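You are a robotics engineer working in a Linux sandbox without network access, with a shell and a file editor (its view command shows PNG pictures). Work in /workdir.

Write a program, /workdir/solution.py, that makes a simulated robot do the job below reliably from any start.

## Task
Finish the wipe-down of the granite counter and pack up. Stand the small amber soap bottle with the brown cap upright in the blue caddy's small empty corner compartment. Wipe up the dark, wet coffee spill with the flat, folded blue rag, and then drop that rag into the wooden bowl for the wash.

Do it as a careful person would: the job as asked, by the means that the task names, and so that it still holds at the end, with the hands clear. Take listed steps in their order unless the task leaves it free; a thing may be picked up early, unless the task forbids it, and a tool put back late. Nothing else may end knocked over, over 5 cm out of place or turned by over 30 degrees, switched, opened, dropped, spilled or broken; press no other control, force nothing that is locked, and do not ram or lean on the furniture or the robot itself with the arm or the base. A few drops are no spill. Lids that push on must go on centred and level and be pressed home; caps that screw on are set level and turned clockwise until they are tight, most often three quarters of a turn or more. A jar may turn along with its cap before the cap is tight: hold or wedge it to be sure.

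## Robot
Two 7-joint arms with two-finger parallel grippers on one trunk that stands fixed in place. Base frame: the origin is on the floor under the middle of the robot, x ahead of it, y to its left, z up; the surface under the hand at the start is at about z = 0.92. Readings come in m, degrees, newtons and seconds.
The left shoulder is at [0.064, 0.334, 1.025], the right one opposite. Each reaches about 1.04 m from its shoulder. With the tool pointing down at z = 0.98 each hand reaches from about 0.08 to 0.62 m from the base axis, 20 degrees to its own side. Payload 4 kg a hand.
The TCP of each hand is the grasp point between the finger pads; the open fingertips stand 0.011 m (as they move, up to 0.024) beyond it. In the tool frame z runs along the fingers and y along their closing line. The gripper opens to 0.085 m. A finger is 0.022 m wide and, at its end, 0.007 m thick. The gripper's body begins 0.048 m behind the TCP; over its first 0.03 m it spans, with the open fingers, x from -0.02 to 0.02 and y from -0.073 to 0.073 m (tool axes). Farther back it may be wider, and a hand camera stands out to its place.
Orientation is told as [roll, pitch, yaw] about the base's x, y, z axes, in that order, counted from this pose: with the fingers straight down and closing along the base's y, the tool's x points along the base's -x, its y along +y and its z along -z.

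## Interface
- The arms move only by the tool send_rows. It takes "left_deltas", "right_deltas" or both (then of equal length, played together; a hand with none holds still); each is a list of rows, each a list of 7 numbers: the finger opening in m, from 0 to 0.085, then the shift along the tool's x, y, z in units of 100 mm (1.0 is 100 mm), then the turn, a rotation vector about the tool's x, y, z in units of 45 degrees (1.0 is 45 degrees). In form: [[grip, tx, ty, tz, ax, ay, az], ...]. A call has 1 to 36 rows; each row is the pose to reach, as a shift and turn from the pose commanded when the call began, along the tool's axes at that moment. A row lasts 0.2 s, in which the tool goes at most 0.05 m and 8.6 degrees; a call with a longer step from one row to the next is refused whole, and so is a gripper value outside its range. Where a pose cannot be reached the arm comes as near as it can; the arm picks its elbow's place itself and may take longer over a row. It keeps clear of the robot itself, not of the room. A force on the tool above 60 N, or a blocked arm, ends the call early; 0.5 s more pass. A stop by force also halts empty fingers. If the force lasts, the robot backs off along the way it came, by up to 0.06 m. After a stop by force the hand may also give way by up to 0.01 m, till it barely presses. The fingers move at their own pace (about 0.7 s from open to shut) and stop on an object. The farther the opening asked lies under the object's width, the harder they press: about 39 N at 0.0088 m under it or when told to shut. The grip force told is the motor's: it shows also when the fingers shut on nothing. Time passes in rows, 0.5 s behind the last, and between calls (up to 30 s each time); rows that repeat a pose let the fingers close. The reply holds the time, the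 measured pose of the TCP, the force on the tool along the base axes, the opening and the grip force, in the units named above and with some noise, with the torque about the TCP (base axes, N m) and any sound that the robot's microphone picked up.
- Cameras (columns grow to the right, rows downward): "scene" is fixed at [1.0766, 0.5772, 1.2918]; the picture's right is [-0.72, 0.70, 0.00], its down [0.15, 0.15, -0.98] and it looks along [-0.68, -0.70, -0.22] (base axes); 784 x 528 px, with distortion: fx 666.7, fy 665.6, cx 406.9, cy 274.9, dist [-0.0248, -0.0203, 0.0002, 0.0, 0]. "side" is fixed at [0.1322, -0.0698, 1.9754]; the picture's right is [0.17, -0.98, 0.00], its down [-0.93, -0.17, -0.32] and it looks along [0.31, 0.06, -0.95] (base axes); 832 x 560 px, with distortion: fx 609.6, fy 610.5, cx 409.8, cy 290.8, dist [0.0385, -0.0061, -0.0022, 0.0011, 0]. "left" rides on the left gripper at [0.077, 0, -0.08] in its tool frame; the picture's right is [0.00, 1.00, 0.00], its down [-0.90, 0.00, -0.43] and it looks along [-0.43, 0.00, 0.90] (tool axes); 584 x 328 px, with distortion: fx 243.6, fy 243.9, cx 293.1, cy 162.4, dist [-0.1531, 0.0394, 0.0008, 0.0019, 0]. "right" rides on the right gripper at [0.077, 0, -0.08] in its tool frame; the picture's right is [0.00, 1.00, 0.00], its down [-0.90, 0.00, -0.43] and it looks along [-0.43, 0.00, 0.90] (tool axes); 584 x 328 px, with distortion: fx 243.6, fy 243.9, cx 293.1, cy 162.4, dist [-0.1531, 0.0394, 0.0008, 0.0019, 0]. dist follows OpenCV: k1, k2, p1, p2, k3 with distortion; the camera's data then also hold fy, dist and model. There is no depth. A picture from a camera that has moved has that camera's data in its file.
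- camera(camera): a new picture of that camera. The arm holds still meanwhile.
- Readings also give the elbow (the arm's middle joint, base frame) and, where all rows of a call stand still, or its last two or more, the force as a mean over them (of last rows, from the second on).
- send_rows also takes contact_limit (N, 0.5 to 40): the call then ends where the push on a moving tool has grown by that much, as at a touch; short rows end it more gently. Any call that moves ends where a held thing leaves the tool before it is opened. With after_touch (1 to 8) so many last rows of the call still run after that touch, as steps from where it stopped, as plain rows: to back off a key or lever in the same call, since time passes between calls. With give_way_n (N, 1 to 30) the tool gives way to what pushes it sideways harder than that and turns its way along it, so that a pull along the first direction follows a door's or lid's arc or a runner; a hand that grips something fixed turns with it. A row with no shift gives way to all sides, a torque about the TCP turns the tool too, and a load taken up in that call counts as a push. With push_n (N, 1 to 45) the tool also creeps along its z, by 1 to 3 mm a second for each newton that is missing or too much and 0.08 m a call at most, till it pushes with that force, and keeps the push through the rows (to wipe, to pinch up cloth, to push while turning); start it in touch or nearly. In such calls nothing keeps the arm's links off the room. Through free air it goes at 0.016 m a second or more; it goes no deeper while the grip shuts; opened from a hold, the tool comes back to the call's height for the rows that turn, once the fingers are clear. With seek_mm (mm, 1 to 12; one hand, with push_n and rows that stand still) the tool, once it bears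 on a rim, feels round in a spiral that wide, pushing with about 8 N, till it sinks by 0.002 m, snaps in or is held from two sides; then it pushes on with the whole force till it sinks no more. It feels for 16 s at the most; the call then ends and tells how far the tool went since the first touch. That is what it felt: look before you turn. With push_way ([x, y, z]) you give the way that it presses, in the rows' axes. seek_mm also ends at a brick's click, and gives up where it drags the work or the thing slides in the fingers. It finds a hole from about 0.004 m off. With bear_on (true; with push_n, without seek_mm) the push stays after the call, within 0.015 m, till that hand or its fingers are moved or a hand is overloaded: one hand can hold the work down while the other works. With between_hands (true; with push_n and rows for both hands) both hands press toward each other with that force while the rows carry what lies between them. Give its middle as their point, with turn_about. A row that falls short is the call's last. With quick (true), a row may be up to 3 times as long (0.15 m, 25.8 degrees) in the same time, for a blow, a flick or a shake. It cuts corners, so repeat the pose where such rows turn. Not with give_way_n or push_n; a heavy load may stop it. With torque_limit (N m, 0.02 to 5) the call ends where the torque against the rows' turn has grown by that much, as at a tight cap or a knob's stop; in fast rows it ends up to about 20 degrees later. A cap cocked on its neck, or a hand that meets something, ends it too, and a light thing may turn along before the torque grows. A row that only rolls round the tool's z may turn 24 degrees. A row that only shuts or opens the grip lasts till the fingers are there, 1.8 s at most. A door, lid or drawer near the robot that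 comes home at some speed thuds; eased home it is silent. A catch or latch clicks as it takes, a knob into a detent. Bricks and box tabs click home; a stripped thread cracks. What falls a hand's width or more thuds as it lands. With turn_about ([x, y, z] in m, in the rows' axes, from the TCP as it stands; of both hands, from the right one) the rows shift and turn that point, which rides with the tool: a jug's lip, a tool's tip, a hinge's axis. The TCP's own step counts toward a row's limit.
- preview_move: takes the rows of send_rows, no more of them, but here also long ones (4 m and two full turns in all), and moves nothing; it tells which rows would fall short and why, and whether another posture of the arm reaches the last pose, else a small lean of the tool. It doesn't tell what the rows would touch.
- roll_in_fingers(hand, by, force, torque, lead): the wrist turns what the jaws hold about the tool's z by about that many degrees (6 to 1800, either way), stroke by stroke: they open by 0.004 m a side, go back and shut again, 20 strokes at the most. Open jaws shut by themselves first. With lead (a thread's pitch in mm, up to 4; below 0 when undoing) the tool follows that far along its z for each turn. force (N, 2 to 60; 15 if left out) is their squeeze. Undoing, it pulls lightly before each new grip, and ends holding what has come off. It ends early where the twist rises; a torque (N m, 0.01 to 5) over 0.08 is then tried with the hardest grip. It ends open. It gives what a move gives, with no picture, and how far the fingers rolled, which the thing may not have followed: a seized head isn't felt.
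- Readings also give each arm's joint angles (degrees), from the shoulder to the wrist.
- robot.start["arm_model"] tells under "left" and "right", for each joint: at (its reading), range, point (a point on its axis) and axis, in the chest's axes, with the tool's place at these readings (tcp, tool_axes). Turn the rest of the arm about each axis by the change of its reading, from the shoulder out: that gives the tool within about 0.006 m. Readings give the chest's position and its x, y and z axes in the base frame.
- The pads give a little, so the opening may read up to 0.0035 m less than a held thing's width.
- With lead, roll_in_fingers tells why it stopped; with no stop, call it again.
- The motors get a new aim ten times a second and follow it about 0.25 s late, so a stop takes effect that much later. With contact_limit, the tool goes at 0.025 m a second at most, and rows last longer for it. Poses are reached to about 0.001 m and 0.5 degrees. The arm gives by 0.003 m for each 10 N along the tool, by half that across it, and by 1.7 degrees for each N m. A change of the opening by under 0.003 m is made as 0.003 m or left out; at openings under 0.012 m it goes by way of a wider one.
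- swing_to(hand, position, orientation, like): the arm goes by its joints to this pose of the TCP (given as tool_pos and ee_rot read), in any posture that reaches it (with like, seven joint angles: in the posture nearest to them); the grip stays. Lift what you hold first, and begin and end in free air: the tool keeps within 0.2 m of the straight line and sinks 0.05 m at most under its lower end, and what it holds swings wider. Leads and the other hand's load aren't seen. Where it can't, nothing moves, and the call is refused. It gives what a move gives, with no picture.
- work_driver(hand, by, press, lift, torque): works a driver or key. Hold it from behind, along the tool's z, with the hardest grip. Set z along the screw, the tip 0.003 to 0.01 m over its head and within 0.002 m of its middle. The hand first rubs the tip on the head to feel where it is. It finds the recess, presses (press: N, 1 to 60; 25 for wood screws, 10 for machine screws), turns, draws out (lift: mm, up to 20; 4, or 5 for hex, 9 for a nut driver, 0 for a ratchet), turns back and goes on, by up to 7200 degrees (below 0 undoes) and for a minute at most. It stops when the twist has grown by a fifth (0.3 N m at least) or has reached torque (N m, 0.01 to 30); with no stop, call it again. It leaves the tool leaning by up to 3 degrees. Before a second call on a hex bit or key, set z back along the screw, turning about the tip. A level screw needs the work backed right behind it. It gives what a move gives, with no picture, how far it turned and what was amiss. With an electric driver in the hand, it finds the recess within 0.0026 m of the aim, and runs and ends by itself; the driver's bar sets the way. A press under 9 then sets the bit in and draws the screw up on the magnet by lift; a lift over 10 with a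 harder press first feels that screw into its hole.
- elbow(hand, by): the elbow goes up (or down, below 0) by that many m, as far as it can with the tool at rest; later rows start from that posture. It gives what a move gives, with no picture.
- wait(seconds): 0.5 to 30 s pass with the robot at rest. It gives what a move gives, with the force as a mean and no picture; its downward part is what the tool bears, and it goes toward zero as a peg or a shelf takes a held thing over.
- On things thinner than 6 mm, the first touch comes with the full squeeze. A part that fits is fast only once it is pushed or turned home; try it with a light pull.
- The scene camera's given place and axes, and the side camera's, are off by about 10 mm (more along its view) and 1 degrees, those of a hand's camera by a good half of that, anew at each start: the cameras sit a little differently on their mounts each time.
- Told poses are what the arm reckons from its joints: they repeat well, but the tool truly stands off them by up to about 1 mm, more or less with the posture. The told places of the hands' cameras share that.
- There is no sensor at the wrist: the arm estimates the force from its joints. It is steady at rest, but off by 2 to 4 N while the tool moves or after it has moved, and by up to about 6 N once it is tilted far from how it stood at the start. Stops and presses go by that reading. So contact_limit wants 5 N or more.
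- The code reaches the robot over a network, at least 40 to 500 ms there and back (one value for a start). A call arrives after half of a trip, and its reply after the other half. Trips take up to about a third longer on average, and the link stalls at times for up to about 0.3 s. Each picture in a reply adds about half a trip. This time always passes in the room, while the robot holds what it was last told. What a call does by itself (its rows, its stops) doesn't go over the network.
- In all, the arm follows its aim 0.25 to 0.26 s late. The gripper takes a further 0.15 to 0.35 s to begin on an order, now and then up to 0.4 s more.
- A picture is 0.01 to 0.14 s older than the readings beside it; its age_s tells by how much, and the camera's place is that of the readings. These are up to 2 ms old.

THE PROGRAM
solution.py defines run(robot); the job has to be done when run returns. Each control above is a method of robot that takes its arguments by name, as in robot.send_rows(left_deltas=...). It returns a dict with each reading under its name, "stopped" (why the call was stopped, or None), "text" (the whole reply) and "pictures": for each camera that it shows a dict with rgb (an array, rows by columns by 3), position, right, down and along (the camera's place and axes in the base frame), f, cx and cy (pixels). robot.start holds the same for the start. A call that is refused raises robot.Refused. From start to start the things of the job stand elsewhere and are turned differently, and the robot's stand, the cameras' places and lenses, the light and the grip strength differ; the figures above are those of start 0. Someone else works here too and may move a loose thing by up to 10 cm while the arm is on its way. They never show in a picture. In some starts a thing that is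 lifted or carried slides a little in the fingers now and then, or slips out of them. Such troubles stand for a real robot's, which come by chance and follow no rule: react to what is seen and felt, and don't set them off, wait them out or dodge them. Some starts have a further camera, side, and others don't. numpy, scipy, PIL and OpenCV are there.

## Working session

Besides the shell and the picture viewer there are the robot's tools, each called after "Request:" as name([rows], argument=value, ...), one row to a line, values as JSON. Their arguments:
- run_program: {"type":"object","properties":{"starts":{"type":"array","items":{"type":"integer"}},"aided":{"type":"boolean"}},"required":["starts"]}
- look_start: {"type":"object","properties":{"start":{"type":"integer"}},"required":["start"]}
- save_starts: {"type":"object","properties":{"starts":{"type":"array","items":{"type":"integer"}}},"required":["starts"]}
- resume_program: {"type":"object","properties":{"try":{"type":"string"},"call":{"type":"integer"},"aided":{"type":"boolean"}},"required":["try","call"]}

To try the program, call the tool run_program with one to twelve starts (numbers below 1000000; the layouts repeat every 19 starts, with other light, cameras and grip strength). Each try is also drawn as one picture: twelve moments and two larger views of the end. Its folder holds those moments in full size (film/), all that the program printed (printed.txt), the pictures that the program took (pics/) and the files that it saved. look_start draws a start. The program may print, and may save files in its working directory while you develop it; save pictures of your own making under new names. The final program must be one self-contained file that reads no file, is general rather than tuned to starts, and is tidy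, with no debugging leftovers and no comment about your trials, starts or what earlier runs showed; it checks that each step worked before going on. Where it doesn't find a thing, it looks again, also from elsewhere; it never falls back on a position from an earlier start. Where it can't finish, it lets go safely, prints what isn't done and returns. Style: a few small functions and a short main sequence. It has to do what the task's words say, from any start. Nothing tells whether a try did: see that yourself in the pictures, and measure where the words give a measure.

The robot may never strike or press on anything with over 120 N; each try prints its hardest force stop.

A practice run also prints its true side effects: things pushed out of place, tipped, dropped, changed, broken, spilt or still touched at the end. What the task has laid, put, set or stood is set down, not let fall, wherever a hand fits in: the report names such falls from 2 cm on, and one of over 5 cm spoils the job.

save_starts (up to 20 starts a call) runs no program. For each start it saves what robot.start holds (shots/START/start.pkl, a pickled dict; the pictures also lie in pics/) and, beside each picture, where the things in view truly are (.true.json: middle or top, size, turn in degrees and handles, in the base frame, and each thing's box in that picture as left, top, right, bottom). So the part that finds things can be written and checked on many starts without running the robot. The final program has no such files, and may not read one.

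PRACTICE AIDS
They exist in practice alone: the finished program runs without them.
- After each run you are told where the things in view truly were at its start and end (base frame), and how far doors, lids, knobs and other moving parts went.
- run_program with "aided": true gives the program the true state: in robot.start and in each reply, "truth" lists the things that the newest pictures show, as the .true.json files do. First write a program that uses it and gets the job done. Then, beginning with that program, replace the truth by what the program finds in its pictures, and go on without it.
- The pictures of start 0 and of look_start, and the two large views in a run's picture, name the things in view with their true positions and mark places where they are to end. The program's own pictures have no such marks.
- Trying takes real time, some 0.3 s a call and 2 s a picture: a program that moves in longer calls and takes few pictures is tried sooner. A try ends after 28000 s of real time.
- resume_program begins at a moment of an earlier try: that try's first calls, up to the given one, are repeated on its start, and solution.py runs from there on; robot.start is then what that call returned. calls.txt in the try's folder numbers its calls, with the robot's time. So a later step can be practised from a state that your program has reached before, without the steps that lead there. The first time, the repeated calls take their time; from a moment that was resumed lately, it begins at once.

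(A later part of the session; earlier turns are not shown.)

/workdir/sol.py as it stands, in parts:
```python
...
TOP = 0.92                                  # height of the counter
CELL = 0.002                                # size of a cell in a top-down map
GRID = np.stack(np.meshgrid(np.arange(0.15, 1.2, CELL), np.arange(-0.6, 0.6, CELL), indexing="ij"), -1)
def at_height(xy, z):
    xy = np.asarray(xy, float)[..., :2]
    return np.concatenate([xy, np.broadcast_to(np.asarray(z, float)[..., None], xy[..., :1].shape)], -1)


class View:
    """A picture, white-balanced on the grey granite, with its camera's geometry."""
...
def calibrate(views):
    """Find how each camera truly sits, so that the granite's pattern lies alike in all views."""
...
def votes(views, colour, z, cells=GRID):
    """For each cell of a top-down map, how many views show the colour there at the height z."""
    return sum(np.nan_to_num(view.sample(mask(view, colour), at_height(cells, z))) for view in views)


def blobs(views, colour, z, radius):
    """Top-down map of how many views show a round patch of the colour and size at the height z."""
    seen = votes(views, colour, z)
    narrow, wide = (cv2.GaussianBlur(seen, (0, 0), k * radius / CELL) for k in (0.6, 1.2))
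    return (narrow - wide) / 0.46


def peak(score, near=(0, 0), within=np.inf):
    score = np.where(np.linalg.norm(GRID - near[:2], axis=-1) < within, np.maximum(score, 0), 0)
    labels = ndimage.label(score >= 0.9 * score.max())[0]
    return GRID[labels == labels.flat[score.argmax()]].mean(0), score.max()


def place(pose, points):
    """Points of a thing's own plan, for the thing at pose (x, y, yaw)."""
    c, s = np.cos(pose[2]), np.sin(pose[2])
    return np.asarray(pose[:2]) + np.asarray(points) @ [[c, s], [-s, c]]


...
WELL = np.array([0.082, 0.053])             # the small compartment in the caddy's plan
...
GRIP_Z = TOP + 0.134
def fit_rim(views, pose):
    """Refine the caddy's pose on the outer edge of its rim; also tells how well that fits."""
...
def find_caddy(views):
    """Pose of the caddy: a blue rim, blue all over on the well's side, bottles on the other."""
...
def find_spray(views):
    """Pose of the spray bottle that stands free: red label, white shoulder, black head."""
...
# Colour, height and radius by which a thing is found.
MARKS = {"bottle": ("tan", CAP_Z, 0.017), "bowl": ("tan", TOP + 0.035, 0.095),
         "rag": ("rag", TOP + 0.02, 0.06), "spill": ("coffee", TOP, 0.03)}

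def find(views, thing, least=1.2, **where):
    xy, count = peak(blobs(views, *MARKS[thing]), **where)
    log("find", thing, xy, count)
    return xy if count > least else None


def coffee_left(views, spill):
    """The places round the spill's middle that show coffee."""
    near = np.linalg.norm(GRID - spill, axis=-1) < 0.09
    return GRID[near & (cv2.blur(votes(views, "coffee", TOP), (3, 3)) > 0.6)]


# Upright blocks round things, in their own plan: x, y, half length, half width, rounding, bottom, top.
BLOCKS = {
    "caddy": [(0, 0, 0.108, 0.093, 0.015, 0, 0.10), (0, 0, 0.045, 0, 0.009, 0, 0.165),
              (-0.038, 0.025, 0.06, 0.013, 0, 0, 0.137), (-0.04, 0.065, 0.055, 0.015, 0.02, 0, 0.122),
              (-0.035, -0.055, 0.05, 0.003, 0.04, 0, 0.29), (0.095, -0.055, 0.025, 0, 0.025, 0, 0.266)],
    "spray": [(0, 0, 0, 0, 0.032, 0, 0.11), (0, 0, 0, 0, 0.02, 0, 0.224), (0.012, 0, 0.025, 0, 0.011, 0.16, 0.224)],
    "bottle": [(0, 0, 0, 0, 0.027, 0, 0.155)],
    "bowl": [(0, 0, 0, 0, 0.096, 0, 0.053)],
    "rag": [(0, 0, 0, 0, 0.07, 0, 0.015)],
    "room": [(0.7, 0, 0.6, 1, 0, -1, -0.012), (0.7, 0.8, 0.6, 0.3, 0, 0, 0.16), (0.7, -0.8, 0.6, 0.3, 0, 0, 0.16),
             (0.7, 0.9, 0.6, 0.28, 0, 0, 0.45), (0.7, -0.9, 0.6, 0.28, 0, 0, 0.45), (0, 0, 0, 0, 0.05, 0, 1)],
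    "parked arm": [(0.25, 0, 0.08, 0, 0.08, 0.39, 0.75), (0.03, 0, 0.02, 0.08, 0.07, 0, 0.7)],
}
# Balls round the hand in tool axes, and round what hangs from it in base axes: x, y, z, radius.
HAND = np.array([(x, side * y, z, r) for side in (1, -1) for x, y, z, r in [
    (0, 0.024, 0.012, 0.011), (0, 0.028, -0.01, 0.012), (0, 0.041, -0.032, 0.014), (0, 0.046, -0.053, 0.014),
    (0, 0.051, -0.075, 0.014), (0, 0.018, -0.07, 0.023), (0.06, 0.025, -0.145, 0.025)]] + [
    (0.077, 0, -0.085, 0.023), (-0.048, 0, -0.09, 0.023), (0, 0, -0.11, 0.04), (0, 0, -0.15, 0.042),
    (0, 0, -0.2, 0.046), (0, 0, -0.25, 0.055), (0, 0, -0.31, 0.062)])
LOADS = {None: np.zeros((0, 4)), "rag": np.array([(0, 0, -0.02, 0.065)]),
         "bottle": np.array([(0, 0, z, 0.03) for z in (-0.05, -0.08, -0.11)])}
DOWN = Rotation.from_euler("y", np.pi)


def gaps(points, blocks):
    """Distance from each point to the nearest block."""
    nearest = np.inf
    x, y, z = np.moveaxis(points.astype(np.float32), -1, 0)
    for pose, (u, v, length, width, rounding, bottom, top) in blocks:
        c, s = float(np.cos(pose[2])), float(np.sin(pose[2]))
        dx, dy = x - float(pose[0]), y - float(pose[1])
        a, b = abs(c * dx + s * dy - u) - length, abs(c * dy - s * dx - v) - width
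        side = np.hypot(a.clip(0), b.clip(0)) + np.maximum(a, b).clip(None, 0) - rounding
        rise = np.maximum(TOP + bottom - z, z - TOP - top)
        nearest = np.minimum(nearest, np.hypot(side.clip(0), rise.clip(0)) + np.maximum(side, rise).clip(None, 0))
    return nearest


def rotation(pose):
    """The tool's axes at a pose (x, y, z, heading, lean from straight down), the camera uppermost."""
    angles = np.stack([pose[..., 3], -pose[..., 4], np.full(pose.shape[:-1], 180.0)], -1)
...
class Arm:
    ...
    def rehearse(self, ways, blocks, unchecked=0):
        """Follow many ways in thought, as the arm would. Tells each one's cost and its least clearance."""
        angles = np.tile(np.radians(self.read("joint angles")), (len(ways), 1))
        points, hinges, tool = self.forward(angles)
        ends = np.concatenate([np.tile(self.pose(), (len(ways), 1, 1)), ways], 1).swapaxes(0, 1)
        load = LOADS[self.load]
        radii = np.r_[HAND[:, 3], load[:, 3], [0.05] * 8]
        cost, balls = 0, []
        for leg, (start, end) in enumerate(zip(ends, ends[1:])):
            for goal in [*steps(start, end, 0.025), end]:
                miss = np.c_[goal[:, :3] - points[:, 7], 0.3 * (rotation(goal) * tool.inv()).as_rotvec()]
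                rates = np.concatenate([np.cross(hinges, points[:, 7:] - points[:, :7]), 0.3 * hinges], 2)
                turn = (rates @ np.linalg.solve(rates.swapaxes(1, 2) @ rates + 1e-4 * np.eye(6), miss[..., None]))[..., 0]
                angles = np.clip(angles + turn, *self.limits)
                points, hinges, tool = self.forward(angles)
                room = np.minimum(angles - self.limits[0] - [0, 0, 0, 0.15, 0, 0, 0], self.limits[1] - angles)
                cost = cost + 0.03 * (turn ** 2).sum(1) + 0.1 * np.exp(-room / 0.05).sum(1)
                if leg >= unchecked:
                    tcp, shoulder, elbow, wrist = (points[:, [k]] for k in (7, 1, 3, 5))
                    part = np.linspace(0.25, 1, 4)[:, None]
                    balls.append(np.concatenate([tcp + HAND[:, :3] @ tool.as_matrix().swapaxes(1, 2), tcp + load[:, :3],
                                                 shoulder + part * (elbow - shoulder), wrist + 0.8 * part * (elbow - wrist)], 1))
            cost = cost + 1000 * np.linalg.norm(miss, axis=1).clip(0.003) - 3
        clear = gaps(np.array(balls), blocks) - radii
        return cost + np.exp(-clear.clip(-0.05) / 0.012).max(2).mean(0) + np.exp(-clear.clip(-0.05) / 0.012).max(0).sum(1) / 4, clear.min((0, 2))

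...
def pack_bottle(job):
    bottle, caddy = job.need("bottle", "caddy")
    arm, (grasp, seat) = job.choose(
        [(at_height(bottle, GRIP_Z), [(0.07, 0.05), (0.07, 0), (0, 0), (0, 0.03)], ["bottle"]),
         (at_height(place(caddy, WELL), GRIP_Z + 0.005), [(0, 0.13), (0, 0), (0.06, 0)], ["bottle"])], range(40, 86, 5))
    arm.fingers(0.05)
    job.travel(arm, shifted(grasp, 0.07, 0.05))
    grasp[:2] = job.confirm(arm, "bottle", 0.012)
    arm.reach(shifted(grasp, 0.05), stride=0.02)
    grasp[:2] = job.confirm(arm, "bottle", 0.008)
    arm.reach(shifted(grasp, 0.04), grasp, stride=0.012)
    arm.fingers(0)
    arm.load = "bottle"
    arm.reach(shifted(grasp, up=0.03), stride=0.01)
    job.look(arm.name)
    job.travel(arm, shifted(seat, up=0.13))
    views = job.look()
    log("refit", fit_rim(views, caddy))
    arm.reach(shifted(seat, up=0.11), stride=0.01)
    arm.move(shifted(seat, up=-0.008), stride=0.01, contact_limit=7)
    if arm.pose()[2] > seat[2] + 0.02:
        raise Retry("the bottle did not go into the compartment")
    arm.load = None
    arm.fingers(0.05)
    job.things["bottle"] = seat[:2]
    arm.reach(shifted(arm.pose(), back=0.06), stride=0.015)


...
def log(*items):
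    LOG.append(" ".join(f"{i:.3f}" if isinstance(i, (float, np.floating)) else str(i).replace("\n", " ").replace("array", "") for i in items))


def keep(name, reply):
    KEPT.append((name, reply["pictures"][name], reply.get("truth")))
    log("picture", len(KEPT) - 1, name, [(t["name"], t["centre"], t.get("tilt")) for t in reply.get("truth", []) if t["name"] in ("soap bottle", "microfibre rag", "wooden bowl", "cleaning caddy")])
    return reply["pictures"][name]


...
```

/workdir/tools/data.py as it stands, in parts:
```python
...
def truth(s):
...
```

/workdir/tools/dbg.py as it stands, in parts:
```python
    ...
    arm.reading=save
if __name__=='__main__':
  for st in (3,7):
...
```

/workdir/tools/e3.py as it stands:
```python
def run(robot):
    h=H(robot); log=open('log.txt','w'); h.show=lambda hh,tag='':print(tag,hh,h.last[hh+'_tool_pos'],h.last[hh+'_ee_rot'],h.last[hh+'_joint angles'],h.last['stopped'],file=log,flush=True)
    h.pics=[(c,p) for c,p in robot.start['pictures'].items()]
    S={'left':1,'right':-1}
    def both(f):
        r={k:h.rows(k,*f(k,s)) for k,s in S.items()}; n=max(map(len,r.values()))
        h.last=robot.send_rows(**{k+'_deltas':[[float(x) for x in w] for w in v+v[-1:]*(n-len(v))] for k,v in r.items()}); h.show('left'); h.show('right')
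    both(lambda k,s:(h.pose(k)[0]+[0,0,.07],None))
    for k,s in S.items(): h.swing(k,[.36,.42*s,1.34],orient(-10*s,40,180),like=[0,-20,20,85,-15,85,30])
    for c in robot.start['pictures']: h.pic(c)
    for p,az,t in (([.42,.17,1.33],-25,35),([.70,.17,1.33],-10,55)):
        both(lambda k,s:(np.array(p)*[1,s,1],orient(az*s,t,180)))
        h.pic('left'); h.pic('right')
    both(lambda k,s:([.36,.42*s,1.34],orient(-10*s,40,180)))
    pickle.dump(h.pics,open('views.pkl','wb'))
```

View /workdir/out/g.png

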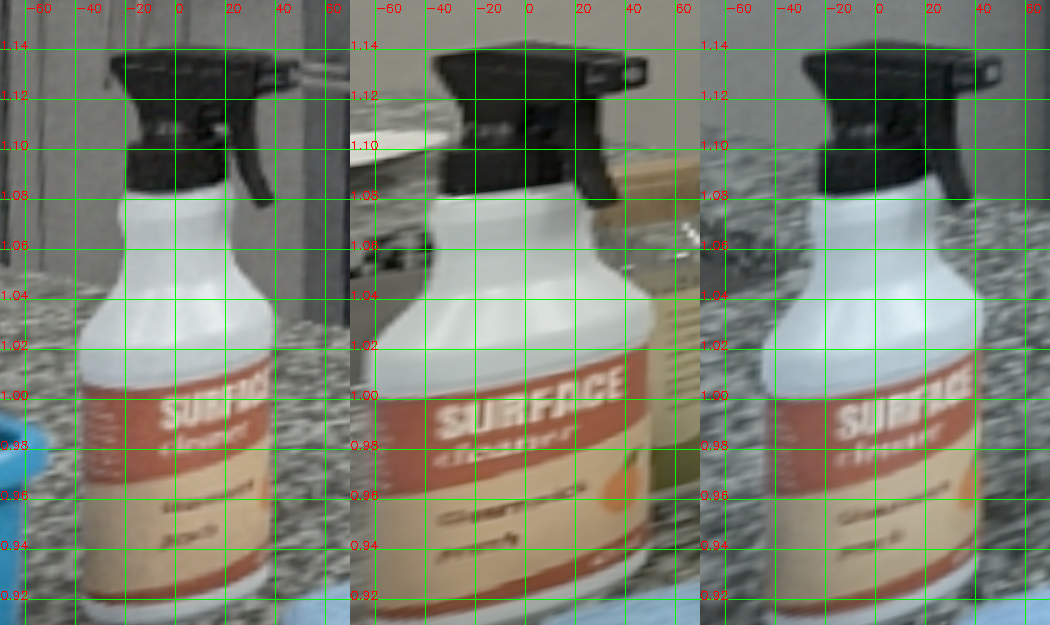

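```bash
cd /workdir; cp sol.py out/sol_v1.py; python3 - <<'E'
s=open('sol.py').read()
head=s[:s.index("# Upright blocks round things")]
debug=s[s.index("# DEBUG"):]
head=head.replace('''def blobs(views, colour, z, radius):
    """Top-down map of how many views show a round patch of the colour and size at the height z."""
    seen = votes(views, colour, z)
    narrow, wide = (cv2.GaussianBlur(seen, (0, 0), k * radius / CELL) for k in (0.6, 1.2))
    return (narrow - wide) / 0.46
''','''def blobs(views, colour, z, radius, hollow=False):
    """Top-down map of how many views show a round patch, or a ring, of the colour and size at the height z."""
    seen = votes(views, colour, z)
    if hollow:
        beyond = np.hypot(*np.mgrid[-60:61, -60:61]) * CELL - radius
        inner, outer = abs(beyond + 0.01) < 0.01, abs(beyond - 0.01) < 0.01
        return cv2.filter2D(seen, -1, inner / inner.sum() - outer / outer.sum(), borderType=cv2.BORDER_CONSTANT)
    narrow, wide = (cv2.GaussianBlur(seen, (0, 0), k * radius / CELL) for k in (0.6, 1.2))
    return (narrow - wide) / 0.46
''').replace('"bowl": ("tan", TOP + 0.035, 0.095)','"bowl": ("tan", TOP + 0.05, 0.095, True)')
head=head.replace('''def find(views, thing, least=1.2, **where):
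    xy, count = peak(blobs(views, *MARKS[thing]), **where)
''','''def find(views, thing, least=1.2, **where):
    """Where a thing is, if at least so many views show it."""
    xy, count = peak(blobs(views, *MARKS[thing]), **where)
''')
body='''# Upright blocks round things, in their own plan: x, y, half length, half width, rounding, bottom, top.
BLOCKS = {
    "caddy": [(0, 0, 0.108, 0.093, 0.015, 0, 0.10), (0, 0, 0.045, 0, 0.009, 0, 0.165),
              (-0.038, 0.025, 0.06, 0.013, 0, 0, 0.137), (-0.04, 0.065, 0.055, 0.015, 0.02, 0, 0.122),
              (-0.035, -0.055, 0.05, 0.003, 0.04, 0, 0.29), (0.095, -0.055, 0.025, 0, 0.025, 0, 0.266)],
    "spray": [(0, 0, 0, 0, 0.032, 0, 0.11), (0, 0, 0, 0, 0.018, 0, 0.224), (0.03, 0, 0.003, 0, 0.006, 0.157, 0.2),
              (0.012, 0, 0.027, 0, 0.011, 0.195, 0.224)],
    "bottle": [(0, 0, 0, 0, 0.027, 0, 0.155)],
    "bowl": [(0, 0, 0, 0, 0.096, 0, 0.053)],
    "rag": [(0, 0, 0, 0, 0.07, 0, 0.015)],
    "room": [(0.7, 0, 0.6, 1, 0, -1, -0.012), (0.7, 0.8, 0.6, 0.3, 0, 0, 0.16), (0.7, -0.8, 0.6, 0.3, 0, 0, 0.16),
             (0.7, 0.9, 0.6, 0.28, 0, 0, 0.45), (0.7, -0.9, 0.6, 0.28, 0, 0, 0.45), (0, 0, 0, 0, 0.05, 0, 1)],
    "parked arm": [(0.25, 0, 0.08, 0, 0.08, 0.39, 0.75), (0.03, 0, 0.02, 0.08, 0.07, 0, 0.7)],
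}
# Balls round the hand in tool axes, and round what hangs from it in base axes: x, y, z, radius.
HAND = np.array([(x, side * y, z, r) for side in (1, -1) for x, y, z, r in [
    (0, 0.024, 0.003, 0.011), (0, 0.028, -0.019, 0.012), (0, 0.041, -0.041, 0.014), (0, 0.046, -0.062, 0.014),
    (0, 0.051, -0.084, 0.014), (0, 0.018, -0.079, 0.023), (0.06, 0.025, -0.154, 0.025)]] + [
    (0.077, 0, -0.094, 0.023), (-0.048, 0, -0.099, 0.023), (0, 0, -0.12, 0.04), (0, 0, -0.16, 0.042),
    (0, 0, -0.21, 0.046), (0, 0, -0.26, 0.055), (0, 0, -0.32, 0.062)])
LOADS = {None: np.zeros((0, 4)), "rag": np.array([(0, 0, -0.015, 0.065)]),
         "bottle": np.array([(0, 0, z, 0.028) for z in (-0.05, -0.08, -0.11)])}
BITE = 0.009                                # poses are those of a point this far beyond the TCP
DOWN = Rotation.from_euler("y", np.pi)


def gaps(points, blocks):
    """Distance from each point to the nearest block."""
    nearest = np.inf
    x, y, z = np.moveaxis(points.astype(np.float32), -1, 0)
    for pose, (u, v, length, width, rounding, bottom, top) in blocks:
        c, s = float(np.cos(pose[2])), float(np.sin(pose[2]))
        dx, dy = x - float(pose[0]), y - float(pose[1])
        a, b = abs(c * dx + s * dy - u) - length, abs(c * dy - s * dx - v) - width
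        side = np.hypot(a.clip(0), b.clip(0)) + np.maximum(a, b).clip(None, 0) - rounding
        rise = np.maximum(TOP + bottom - z, z - TOP - top)
        nearest = np.minimum(nearest, np.hypot(side.clip(0), rise.clip(0)) + np.maximum(side, rise).clip(None, 0))
    return nearest


def rotation(pose):
    """The tool's axes at a pose (x, y, z, heading, lean from straight down), the camera uppermost."""
    angles = np.stack([pose[..., 3], -pose[..., 4], np.full(pose.shape[:-1], 180.0)], -1)
    return Rotation.from_euler("ZYZ", angles, degrees=True) * DOWN


def shifted(pose, back=0.0, up=0.0, ahead=0.0, aside=0.0):
    """The pose drawn back along the fingers, raised, and moved level along and across its heading."""
    moved = np.array(pose, float)
    moved[..., :3] += Rotation.from_euler("z", moved[..., 3:4], degrees=True).apply([ahead, aside, up])
    moved[..., :3] -= back * rotation(moved).apply([0, 0, 1])
    return moved


def steps(start, end, stride):
    """Evenly spaced poses after start up to end."""
    way = end - start
    size = max(np.linalg.norm(way[..., :3], axis=-1).max() / stride, np.linalg.norm(way[..., 3:], axis=-1).max() / 7)
    return np.linspace(start, end, int(size) + 2)[1:]


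class Retry(Exception):
    """A step did not go as planned and has to begin again from a fresh look."""


class Arm:
    """One arm: its kinematics, the planning of its ways and its moves."""

    def __init__(self, robot, name):
        self.robot, self.name, self.reading = robot, name, robot.start
        self.side = 1 if name == "left" else -1
        self.home = np.array([0.365, 0.42 * self.side, TOP + 0.415, -10 * self.side, 42])
        self.grip, self.load, self.source = 0.085, None, None
        model, chest = robot.start["arm_model"][name], np.array(robot.start["chest axes"])
        self.zero, self.limits = np.radians(model["at"]), np.radians(model["range"]).T
        tip = model["tcp"] + BITE * np.array(model["tool_axes"][2])
        self.joints = np.vstack([model["point"], tip]) @ chest + robot.start["chest position"]
        self.hinges = np.array(model["axis"]) @ chest
        self.tool = Rotation.from_matrix((np.array(model["tool_axes"]) @ chest).T)

    def read(self, key):
        return np.array(self.reading[f"{self.name}_{key}"])

    def axes(self):
        return Rotation.from_euler("xyz", self.read("ee_rot"), degrees=True) * DOWN

    def pose(self):
        _, across, along = self.axes().as_matrix().T
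        heading = np.arctan2(across[0], -across[1])
        lean = np.arctan2(along[:2] @ [np.cos(heading), np.sin(heading)], -along[2])
        return np.array([*self.read("tool_pos") + BITE * along, *np.degrees([heading, lean])])

    def forward(self, angles):
        """Places of the joints and the tip, the joints' axes and the tool's, for many postures."""
        turn, points, hinges = Rotation.identity(len(angles)), [np.tile(self.joints[0], (len(angles), 1))], []
        for hinge, link, angle in zip(self.hinges, np.diff(self.joints, axis=0), (angles - self.zero).T):
            hinges.append(turn.apply(hinge))
            turn = turn * Rotation.from_rotvec(angle[:, None] * hinge)
            points.append(points[-1] + turn.apply(link))
        return np.stack(points, 1), np.stack(hinges, 1), turn * self.tool

    def rehearse(self, ways, blocks, unchecked=0):
        """Follow many ways in thought, as the arm would. Tells each one's cost and its least clearance."""
        angles = np.tile(np.radians(self.read("joint angles")), (len(ways), 1))
        points, hinges, tool = self.forward(angles)
        ends = np.concatenate([np.tile(self.pose(), (len(ways), 1, 1)), ways], 1).swapaxes(0, 1)
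        load = LOADS[self.load]
        radii = np.r_[HAND[:, 3], load[:, 3], [0.052] * 8]
        cost, balls = 0, []
        for leg, (start, end) in enumerate(zip(ends, ends[1:])):
            for goal in [*steps(start, end, 0.02), end]:
                miss = np.c_[goal[:, :3] - points[:, 7], 0.3 * (rotation(goal) * tool.inv()).as_rotvec()]
                rates = np.concatenate([np.cross(hinges, points[:, 7:] - points[:, :7]), 0.3 * hinges], 2)
                turn = (rates @ np.linalg.solve(rates.swapaxes(1, 2) @ rates + 1e-4 * np.eye(6), miss[..., None]))[..., 0]
                angles = np.clip(angles + turn, *self.limits)
                points, hinges, tool = self.forward(angles)
                room = np.minimum(angles - self.limits[0] - [0, 0, 0, 0.15, 0, 0, 0], self.limits[1] - angles)
                cost = cost + 0.03 * (turn ** 2).sum(1) + 0.1 * np.exp(-room / 0.05).sum(1)
                if leg >= unchecked:
                    tip, shoulder, elbow, wrist = (points[:, [k]] for k in (7, 1, 3, 5))
                    part = np.linspace(0.25, 1, 4)[:, None]
                    balls.append(np.concatenate([tip + HAND[:, :3] @ tool.as_matrix().swapaxes(1, 2), tip + load[:, :3],
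                                                 shoulder + part * (elbow - shoulder), wrist + 0.8 * part * (elbow - wrist)], 1))
            cost = cost + 1000 * np.linalg.norm(miss, axis=1).clip(0.003) - 3
        clear = gaps(np.array(balls), blocks) - radii
        threat = np.exp(-clear.clip(-0.05) / 0.012)
        return cost + threat.max(2).mean(0) + threat.max(0).sum(1) / 4, clear.min((0, 2))

    def choose(self, sites, leans):
        """One lean, and a heading at each site, that suit best. A site is (point, moves made there, blocks)."""
        headings = np.arange(-105, 106, 3)
        grid = np.array(list(itertools.product(leans, headings)), float)[:, ::-1]
        costs = []
        for point, moves, blocks in sites:
            poses = np.c_[np.tile(point, (len(grid), 1)), grid]
            cost, _ = self.rehearse(np.stack([shifted(poses, *move) for move in moves], 1), blocks, unchecked=1)
            costs.append(cost.reshape(len(leans), -1))
        total = np.min(costs, 2).sum(0) + 0.004 * np.array(leans)
        best = total.argmin()
        return total[best], [np.array([*site[0], headings[cost[best].argmin()], leans[best]]) for site, cost in zip(sites, costs)]

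    def route(self, goal, blocks):
        """Two poses on the way to the goal that keep it clear of the blocks, and that way's cost."""
        start, chance = self.pose(), np.random.default_rng(0)
        best = middle = np.linspace(start, goal, 4)[1:3]
        spread = np.tile([0.12, 0.12, 0.1, 25, 0 if self.load else 15], (2, 1))
        for _ in range(9):
            vias = middle + spread * chance.normal(size=(200, 2, 5))
            vias[0] = best
            ways = np.concatenate([vias, np.tile(goal, (len(vias), 1, 1))], 1)
            cost, clear = self.rehearse(ways, blocks)
            legs = np.diff(ways[..., :3], axis=1, prepend=np.tile(start[:3], (len(vias), 1, 1)))
            order = np.argsort(cost + 0.5 * np.linalg.norm(legs, axis=2).sum(1))
            best, middle, spread = vias[order[0]], vias[order[:12]].mean(0), 1.2 * vias[order[:12]].std(0)
        log("route", self.name, goal, "cost", cost[order[0]], "clear", clear[order[0]], best)
        return best, cost[order[0]]

    def send(self, poses, **options):
        """Go through closely spaced poses; tells whether a stop ended that early."""
        for first in range(0, len(poses), 36):
            part, back = shifted(poses[first:first + 36], back=BITE), self.axes().inv()
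            rows = np.c_[np.full(len(part), self.grip), 10 * back.apply(part[:, :3] - self.read("tool_pos")),
                         (back * rotation(part)).as_rotvec(degrees=True) / 45]
            self.reading = self.robot.send_rows(**{f"{self.name}_deltas": rows.tolist()}, **options)
            log("sent", self.name, poses[first:first + 36][-1], "->", self.pose(), "F", self.read("force"), "op", self.read("opening"), self.read("joint angles"), self.reading["time_s"], self.reading["stopped"], self.reading["text"].split("chest axes")[1].partition("\\n")[2])
            if self.reading["stopped"]:
                return True
        return False

    def move(self, *poses, stride=0.035, **options):
        ends = [self.pose(), *poses]
        return self.send([pose for start, end in zip(ends, ends[1:]) for pose in steps(start, end, stride)], **options)

    def reach(self, *poses, stride=0.035):
        """Move, and make sure of having arrived with the load still in hand."""
        stopped = self.move(*poses, stride=stride)
        if self.load and not self.holds():
            raise Retry(f"the {self.load} is not in the hand")
        if stopped or np.linalg.norm(self.pose()[:3] - poses[-1][:3]) > 0.012:
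            raise Retry("the hand did not get where it was sent")

    def pressing(self, force):
        return {"push_n": force, "push_way": self.axes().inv().apply([0, 0, -1]).tolist()}

    def fingers(self, opening, **options):
        self.grip = opening
        self.reading = self.robot.send_rows(**{f"{self.name}_deltas": [[opening] + [0] * 6] * 5}, **options)
        log("fingers", self.read("opening"), self.read("grasp_force"), self.pose(), self.read("force"))

    def take(self, load, **options):
        self.fingers(0, **options)
        self.load, self.source = load, self.pose()

    def holds(self):
        return self.read("opening") > {"bottle": 0.015, "rag": 0.002}[self.load]

    def let_go(self, opening=0.048):
        self.load = None
        self.fingers(opening)

    def settle(self):
        """From high above the counter, swing to the home pose with the elbow up."""
        turn = (rotation(self.home) * DOWN.inv()).as_euler("xyz", degrees=True)
        self.reading = self.robot.swing_to(hand=self.name, position=shifted(self.home, back=BITE)[:3].tolist(),
                                           orientation=turn.tolist(), like=[0, -20, 20, 80, -15, 85, 30])


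class Job:
    """The robot and what it has seen of the counter."""

    def __init__(self, robot):
        self.robot, self.arms = robot, [Arm(robot, "left"), Arm(robot, "right")]
        self.fixes, self.things, self.dirty = {}, {}, True

    def look(self, *names):
        return [View(name, keep(name, self.robot.camera(camera=name)), self.fixes.get(name, np.zeros(6)))
                for name in names or self.robot.start["pictures"]]

    def blocks(self, arm, *without):
        poses = {**self.things, "room": (0, 0), "parked arm": (0, -arm.home[1])}
        return [((*pose, 0), block) for name, pose in poses.items() for block in BLOCKS.get(name, [])
                if name not in (*without, arm.load)]

    def travel(self, arm, goal, worst=12):
        vias, cost = arm.route(goal, self.blocks(arm))
        if cost > worst:
            raise Retry("no clear way")
        arm.reach(*vias, goal, stride=0.025 if arm.load else 0.035)

    def choose(self, sites, leans, arms=None):
        """The arm that suits the sites best, and its pose at each. A site is (point, moves, thing touched)."""
        arms = arms or self.arms
        plans = [arm.choose([(point, moves, self.blocks(arm, touched)) for point, moves, touched in sites], leans)
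                 for arm in arms]
        log("plans", [(round(float(c), 2), [p[3:].tolist() for p in poses]) for c, poses in plans])
        (cost, poses), arm = min(zip(plans, arms), key=lambda pair: pair[0][0])
        if cost > 12:
            raise Retry("no clear grasp")
        return arm, poses

    def survey(self, turn):
        """Look over the counter with all cameras, the hands' from several places, and find the things."""
        views = self.look()
        for arm in self.arms:
            arm.fingers(0.085)
            for x, heading, lean in ((0.42, -25 + turn, 35), (0.70, -10 - turn, 50)):
                arm.move(np.array([x, 0.17 * arm.side, TOP + 0.405, heading * arm.side, lean]), stride=0.045)
                views += self.look(arm.name)
            arm.move(arm.home, stride=0.045)
        if not self.fixes:
            self.fixes = calibrate(views + [View(*item) for item in self.robot.start["pictures"].items()])
        found = {name: find(views, name) for name in MARKS}
        found.update(caddy=find_caddy(views), spray=find_spray(views), spill=self.things.get("spill", found["spill"]))
        self.things = {name: pose for name, pose in found.items() if pose is not None}
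        self.dirty = self.dirty or len(coffee_left(views, self.things["spill"], 1.5)) > 10
        log("things", self.things, self.dirty)

    def need(self, *names):
        for name in names:
            if name not in self.things:
                raise Retry(f"the {name} was not found")
        return [self.things[name] for name in names]

    def confirm(self, name, views, least, within):
        """Check that a thing is still where it was, and note its place anew."""
        before = self.things[name]
        xy = find(views, name, least, near=before, within=0.13)
        if xy is not None:
            self.things[name] = xy
        return xy is not None and np.linalg.norm(xy - before) < within

    def withdraw(self):
        """Put any load back where it came from and bring both arms home."""
        for arm in self.arms:
            if arm.load:
                arm.fingers(0)
                if arm.holds():
                    self.travel(arm, shifted(arm.source, up=0.04), np.inf)
                    arm.move(shifted(arm.source, up=-0.005), stride=0.005, contact_limit=7)
                    self.things[arm.load] = arm.source[:2]
                arm.let_go()
                arm.move(shifted(arm.pose(), back=0.06))
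            if np.linalg.norm(arm.pose()[:3] - arm.home[:3]) > 0.02:
                self.travel(arm, arm.home, np.inf)
                arm.settle()

    def packed(self):
        bottle, caddy = self.need("bottle", "caddy")
        return np.linalg.norm(bottle - place(caddy, WELL)) < 0.025

    def binned(self):
        rag, bowl = self.need("rag", "bowl")
        return np.linalg.norm(rag - bowl) < 0.045


def take_bottle(job, arm, grasp):
    """Close in on the cap, looking twice on the way, and lift the bottle by it."""
    arm.fingers(0.046)
    job.travel(arm, shifted(grasp, 0.07, 0.09))
    views = []
    for back, up in ((0.07, 0.09), (0.06, 0)):
        arm.reach(shifted(grasp, back, up), stride=0.02)
        views += job.look(arm.name)
        if not job.confirm("bottle", views, 0.6 * len(views), 0.012):
            raise Retry("the bottle has moved")
        grasp[:2] = job.things["bottle"]
    arm.reach(shifted(grasp, 0.05), grasp, stride=0.012)
    arm.take("bottle")
    job.look(arm.name)
    arm.reach(shifted(grasp, up=0.012), stride=0.005)


def pack_bottle(job):
    bottle, caddy = job.need("bottle", "caddy")
    arm, (grasp, seat) = job.choose(
        [(at_height(bottle, GRIP_Z), [(0.07, 0.09), (0.06, 0), (0, 0), (0, 0.012)], "bottle"),
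         (at_height(place(caddy, WELL), GRIP_Z + 0.005), [(0, 0.125), (0, 0), (0.06, 0)], "bottle")], range(43, 89, 5))
    take_bottle(job, arm, grasp)
    job.travel(arm, shifted(seat, up=0.125))
    views = job.look()
    log("refit", fit_rim(views, caddy))
    arm.move(shifted(seat, up=-0.01), stride=0.01, contact_limit=7)
    job.look(arm.name)
    if arm.pose()[2] > seat[2] + 0.025:
        raise Retry("the bottle did not go into the compartment")
    arm.let_go()
    job.things["bottle"] = seat[:2]
    arm.reach(shifted(arm.pose(), back=0.06), stride=0.015)


def take_rag(job, arm, pinch):
    """Press the open fingers on the rag, pinch up a fold and lift it."""
    arm.fingers(0.06)
    job.travel(arm, shifted(pinch, 0.06, 0.07))
    if not job.confirm("rag", job.look(arm.name), 0.45, 0.025):
        raise Retry("the rag has moved")
    pinch[:2] = job.things["rag"]
    arm.reach(shifted(pinch, up=0.04))
    arm.move(shifted(pinch, up=-0.025), stride=0.005, contact_limit=8)
    arm.take("rag", **arm.pressing(8))
    arm.reach(shifted(pinch, up=0.11), stride=0.02)


def wipe_spill(job, arm, middle):
    """Rub the rag over the spill, lengthwise and across, till a look from beside it shows no coffee."""
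    beside, lanes = arm.pose(), np.array([(-1, -1), (1, -1), (1, 0), (-1, 0), (-1, 1), (1, 1)]) * [0.04, 0.025]
    log("coffee before", len(coffee_left(job.look(), job.things["spill"], 0.6)))
    for _ in range(3):
        job.travel(arm, shifted(middle, up=0.08))
        arm.move(shifted(middle, up=-0.02), stride=0.008, contact_limit=6)
        for strokes in (lanes, -lanes[:, ::-1]):
            middle[2] = arm.pose()[2]
            arm.move(*[shifted(middle, ahead=ahead - 0.008, aside=aside) for ahead, aside in strokes],
                     stride=0.014, **arm.pressing(8))
        arm.reach(shifted(arm.pose(), up=0.08), stride=0.02)
        job.travel(arm, beside)
        left = coffee_left(job.look(), job.things["spill"], 0.6)
        log("coffee cells", len(left))
        if len(left) < 5:
            break
        middle[:2] = np.median(left, 0)
    job.dirty = False


def bowl_site(job):
    return at_height(job.things["bowl"], TOP + 0.085), [(0, 0.08), (0, 0)], "rag"


def drop_rag(job, arm, drop):
    """Hold the rag low over the bowl's middle and let it go."""
    for _ in range(3):
        job.travel(arm, shifted(drop, up=0.08))
        if job.confirm("bowl", job.look(), 0.5, 0.02):
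            arm.reach(drop, stride=0.02)
            arm.let_go(0.085)
            job.things["rag"] = drop[:2]
            arm.reach(shifted(drop, up=0.08), stride=0.02)
            return
        _, (drop,) = job.choose([bowl_site(job)], range(0, 81, 10), [arm])
    raise Retry("the bowl was not under the hand")


def clean_up(job):
    rag, spill, _ = job.need("rag", "spill", "bowl")
    low = TOP + 0.025
    sites = [(at_height(rag, low), [(0.06, 0.07), (0, 0), (0, 0.11)], "rag"), bowl_site(job),
             (at_height(spill, low), [(0, 0.08), (0, 0, -0.04), (0, 0, 0.03)], "rag")]
    arm, (pinch, drop, *wipe) = job.choose(sites if job.dirty else sites[:2], range(0, 66, 5))
    take_rag(job, arm, pinch)
    if wipe:
        wipe_spill(job, arm, *wipe)
    drop_rag(job, arm, drop)


def run(robot):
    job = Job(robot)
    for arm in job.arms:
        arm.reading = robot.send_rows(**{f"{arm.name}_deltas": [[0.085, 0, 0, -0.35 * k, 0, 0, 0] for k in (1, 2)]})
        arm.settle()
    troubles = 0
    while troubles < 3:
        try:
            job.withdraw()
            job.survey(turn=(0, 15, -15)[troubles % 3])
            if not job.packed():
                pack_bottle(job)
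            elif job.dirty or not job.binned():
                clean_up(job)
            else:
                print("Done.")
                return
        except (Retry, robot.Refused) as trouble:
            troubles += 1
            print("Trouble:", trouble)
            log("TROUBLE", trouble)
    job.withdraw()


'''
head=head.replace('''def coffee_left(views, spill):
    """The places round the spill's middle that show coffee."""
    near = np.linalg.norm(GRID - spill, axis=-1) < 0.09
    return GRID[near & (cv2.blur(votes(views, "coffee", TOP), (3, 3)) > 0.6)]''','''def coffee_left(views, spill, least):
    """The places round the spill's middle where at least so many views show coffee."""
    near = np.linalg.norm(GRID - spill, axis=-1) < 0.065
    return GRID[near & (cv2.blur(votes(views, "coffee", TOP), (3, 3)) > least)]''')
open('sol.py','w').write(head+body+debug)
E
cd tools; cat > tp.py <<'E'
from data import *
import sol,time,warnings
warnings.simplefilter('ignore')
class Refused(Exception): pass
class Fake:
    """kinematic stand-in for the robot"""
    Refused=Refused
    def __init__(s,st): s.start=pickle.load(open(f'/workdir/shots/{st%19}/start.pkl','rb'))
def setq(arm,q):
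    P,_,R=arm.forward(q[None]); arm.reading={arm.name+'_joint angles':np.degrees(q),arm.name+'_tool_pos':P[0,7]-BITE*R[0].apply([0,0,1]),arm.name+'_ee_rot':(R[0]*DOWN.inv()).as_euler('xyz',degrees=True)}
def goto(arm,*poses):
    q=np.radians(arm.read('joint angles'))[None]; ends=[arm.pose(),*poses]
    for a,b in zip(ends,ends[1:]):
        for g in [*steps(a,b,.01),b,b]:
            P,h,t=arm.forward(q); m=np.c_[g[None,:3]-P[:,7],.3*(rotation(g[None])*t.inv()).as_rotvec()]
            r=np.concatenate([np.cross(h,P[:,7:]-P[:,:7]),.3*h],2)
            q=np.clip(q+(r@np.linalg.solve(r.swapaxes(1,2)@r+1e-4*np.eye(6),m[...,None]))[...,0],*arm.limits)
    setq(arm,q[0]); return np.linalg.norm(m)
def make(st):
    job=Job(Fake(st)); T=truth(st)
    job.things=dict(bottle=T['bottle'],bowl=T['bowl'],rag=T['rag'],spill=T['spill'],caddy=np.r_[T['caddy'],T['yaw']],spray=np.r_[T['spray'],T['nozzle']])
    for a in job.arms: setq(a,np.radians([-10,-20,20,80.5,-20,85,37])); goto(a,a.home)
    return job
OUT=[]
def dry(job):
    """patch the job so that its steps run on kinematics alone"""
    def move(arm,*poses,stride=0,**o):
        if 'contact_limit' in o: poses=[shifted(poses[0],up=.01 if arm.load=='bottle' else .022)]
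        c,cl=arm.rehearse(np.array([poses]),job.blocks(arm,'rag',*([] if len(poses)==3 else ['bottle'])))
        m=goto(arm,*poses); OUT.append(('T' if len(poses)==3 else '')+'%d'%(cl[0]*1e3)+('!miss%.0f'%(m*1e3) if m>.002 else '')); return False
    Arm.move=move; Arm.fingers=lambda *a,**k:None; Arm.holds=lambda s:True
    Arm.settle=lambda a:(setq(a,np.radians([-10,-20,20,80.5,-20,85,37])),goto(a,a.home))
    Job.look=lambda *a:[]; Job.confirm=lambda *a:True; sol.fit_rim=lambda *a:0; sol.coffee_left=lambda *a:[]
    sol.log=lambda *a:OUT.append(str(a[1]).replace('.0,',',').replace('.0]',']').replace(' ','')) if a[0]=='plans' else None
if __name__=='__main__':
  for st in map(int,sys.argv[1:]):
    job=make(st); dry(job); t=time.time(); OUT.clear()
    try:
        pack_bottle(job); job.withdraw(); OUT.append('\n    '); clean_up(job); job.withdraw()
    except Retry as e: OUT.append('RETRY '+str(e))
    print(st,*OUT,'%.0fs'%(time.time()-t),flush=True)
E
export OMP_NUM_THREADS=1 OPENBLAS_NUM_THREADS=1; (python3 tp.py 7 0 1 2 > ../out/a.txt 2>&1 &  python3 tp.py 3 4 12 13 > ../out/b.txt 2>&1; wait); cat ../out/a.txt ../out/b.txt
```

```text
Traceback (most recent call last):
  File "/workdir/tools/tp.py", line 39, in <module>
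    pack_bottle(job); job.withdraw(); OUT.append('\n    '); clean_up(job); job.withdraw()
    ~~~~~~~~~~~^^^^^
  File "/workdir/sol.py", line 545, in pack_bottle
    take_bottle(job, arm, grasp)
    ~~~~~~~~~~~^^^^^^^^^^^^^^^^^
  File "/workdir/sol.py", line 526, in take_bottle
    job.travel(arm, shifted(grasp, 0.07, 0.09))
                    ~~~~~~~^^^^^^^^^^^^^^^^^^^
  File "/workdir/sol.py", line 277, in shifted
    moved[..., :3] += Rotation.from_euler("z", moved[..., 3:4], degrees=True).apply([ahead, aside, up])
ValueError: non-broadcastable output operand with shape (3,) doesn't match the broadcast shape (1,3)
Traceback (most recent call last):
  File "/workdir/tools/tp.py", line 39, in <module>
    pack_bottle(job); job.withdraw(); OUT.append('\n    '); clean_up(job); job.withdraw()
    ~~~~~~~~~~~^^^^^
  File "/workdir/sol.py", line 545, in pack_bottle
    take_bottle(job, arm, grasp)
    ~~~~~~~~~~~^^^^^^^^^^^^^^^^^
  File "/workdir/sol.py", line 526, in take_bottle
    job.travel(arm, shifted(grasp, 0.07, 0.09))
                    ~~~~~~~^^^^^^^^^^^^^^^^^^^
  File "/workdir/sol.py", line 277, in shifted
    moved[..., :3] += Rotation.from_euler("z", moved[..., 3:4], degrees=True).apply([ahead, aside, up])
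ValueError: non-broadcastable output operand with shape (3,) doesn't match the broadcast shape (1,3)
```

```bash
cd /workdir; python3 - <<'E'
s=open('sol.py').read()
s=s.replace('''    moved[..., :3] += Rotation.from_euler("z", moved[..., 3:4], degrees=True).apply([ahead, aside, up])
    moved[..., :3] -= back * rotation(moved).apply([0, 0, 1])
''','''    level = Rotation.from_rotvec(moved[..., 3:4] * [0, 0, 1], degrees=True)
    moved[..., :3] += level.apply([ahead, aside, up]) - back * rotation(moved).apply([0, 0, 1])
''')
open('sol.py','w').write(s)
E
cd tools; export OMP_NUM_THREADS=1 OPENBLAS_NUM_THREADS=1; (python3 tp.py 7 0 1 2 > ../out/a.txt 2>&1 &  python3 tp.py 3 4 12 13 > ../out/b.txt 2>&1; wait); cat ../out/a.txt ../out/b.txt
```

```text
7 [(2.81,[[-60,73],[75,73]]),(3.17,[[57,88],[45,88]])] T17 19 19 2 2 T14 -68 21 T16 
     [(204.06,[[33,65],[-36,65],[-15,65]]),(1.03,[[63,60],[15,60],[27,60]])] T121 61 18 -27 T36 -41 -45 -42 -25 T48 T31 -48 38 T107 46s
0 [(0.99,[[-78,73],[-60,73]]),(0.55,[[6,43],[-48,43]])] T90 120 87 65 19 T25 -69 24 T32 
     [(0.58,[[-33,5],[-72,5],[-105,5]]),(0.55,[[27,0],[105,0],[105,0]])] T59 62 19 -27 T36 -41 -41 -41 -20 T43 T31 -48 34 T105 40s
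1 [(0.72,[[-54,63],[-66,63]]),(0.68,[[0,48],[-42,48]])] T85 84 81 49 20 T23 -69 21 T34 
     [(0.55,[[18,0],[-45,0],[-105,0]]),(0.74,[[6,35],[66,35],[84,35]])] T67 62 19 -27 T36 -41 -41 -41 -24 T42 T31 -48 34 T106 44s
2 [(0.38,[[-12,43],[33,43]]),(0.33,[[75,43],[27,43]])] T109 128 125 68 19 T25 -68 36 T30 
     [(1.02,[[15,55],[-63,55],[-18,55]]),(1.05,[[27,60],[9,60],[18,60]])] T71 59 21 -27 T33 -41 -45 -42 -25 T47 T31 -47 39 T75 41s
3 [(2.67,[[36,83],[78,83]]),(1.12,[[48,88],[45,88]])] T29 29 26 22 19 T25 -68 28 T35 
     [(31.13,[[33,65],[-33,65],[-15,65]]),(1.04,[[63,60],[18,60],[18,60]])] T116 61 18 -27 T36 -41 -46 -42 -24 T48 T31 -48 38 T106 47s
4 [(0.68,[[-75,58],[-57,58]]),(0.67,[[6,48],[-42,48]])] T89 88 88 58 20 T24 -69 21 T34 
     [(0.55,[[18,0],[-60,0],[-105,0]]),(0.61,[[-21,10],[60,10],[96,10]])] T67 62 19 -27 T36 -41 -41 -41 -24 T43 T31 -48 34 T111 41s
12 [(0.39,[[21,43],[33,43]]),(0.33,[[69,43],[27,43]])] T109 132 112 60 19 T25 -68 36 T30 
     [(1.03,[[12,55],[-57,55],[-18,55]]),(1.1,[[24,60],[12,60],[18,60]])] T70 55 21 -27 T30 -41 -45 -42 -21 T47 T31 -47 39 T77 43s
13 [(0.9,[[-51,58],[-57,58]]),(0.67,[[42,48],[-42,48]])] T80 80 78 58 19 T24 -69 21 T33 
     [(0.55,[[18,0],[-57,0],[-105,0]]),(0.62,[[-18,15],[72,15],[87,15]])] T67 62 19 -27 T36 -41 -41 -41 -24 T43 T31 -48 34 T111 41s
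```

```bash
cd /workdir; cp sol.py solution.py
cat > tools/rep.py <<'E'
import sys,glob,re
for d in sorted(glob.glob(f'/workdir/runs/{int(sys.argv[1]):03d}_start*')):
    if len(sys.argv)>2 and d.split('start')[1] not in sys.argv[2:]: continue
    print('==',d.split('/')[-1], open(d+'/printed.txt').read().strip().replace('\n',' | ')[-300:])
    try: L=open(d+'/log.txt').read().split('\n')
    except FileNotFoundError: continue
    last={}; o=[]
    for l in L:
        w=l.split(' ',1)[0]
        if w=='picture':
            for n,x,t in re.findall(r"\('([a-z ]+)', \[([^\]]+)\], (\w+)\)",l):
                p=[float(v) for v in x.split(',')]
                if n=='microfibre rag' and (abs(p[0]-.78)<.06 or abs(p[0]-.52)<.06) and abs(p[1])>.15 and p[2]<.94 and 0: continue
                if n in last and max(abs(a-b) for a,b in zip(p,last[n]))>.015 and (n!='microfibre rag' or p[2]<.96): o.append(f"[p{l.split()[1]} {n.split()[1]} {x.replace(' ','').replace('0.','.')}{' tilt'+t if t not in('0','None') else ''}]")
                last[n]=p
        elif w=='plans': o.append(re.sub(r'\.0(?=[,\]])| ','',l[5:]))
        elif w=='route': o.append('T%d'%(1e3*float(re.search(r'clear (\S+)',l)[1])))
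        elif w=='TROUBLE' or w=='NOTE': o.append('\n  '+l)
        elif w=='coffee': o.append(l.replace('coffee ','').replace(' ',':'))
        elif w=='fingers' and float(l.split()[2])>5: o.append('grip'+l.split()[1]+'/'+l.split()[2])
        elif w=='sent' and 'stopped' in l:
            z=re.search(r'-> \[([^\]]+)',l)[1].split()[2]; m=l[l.index('stopped'):]
            o.append(f"touch@{z}" if 'as much as was asked' in m and 'ound' not in m else '\n  STOP@'+z+' '+m[:260]+'\n ')
        elif w=='sent' and not l.rstrip().endswith('None'): o.append('\n  MSG '+l[l.rindex('None')+4:][:200]+'\n ')
    print(' ',*o)
E
```

```text
(no output)
```

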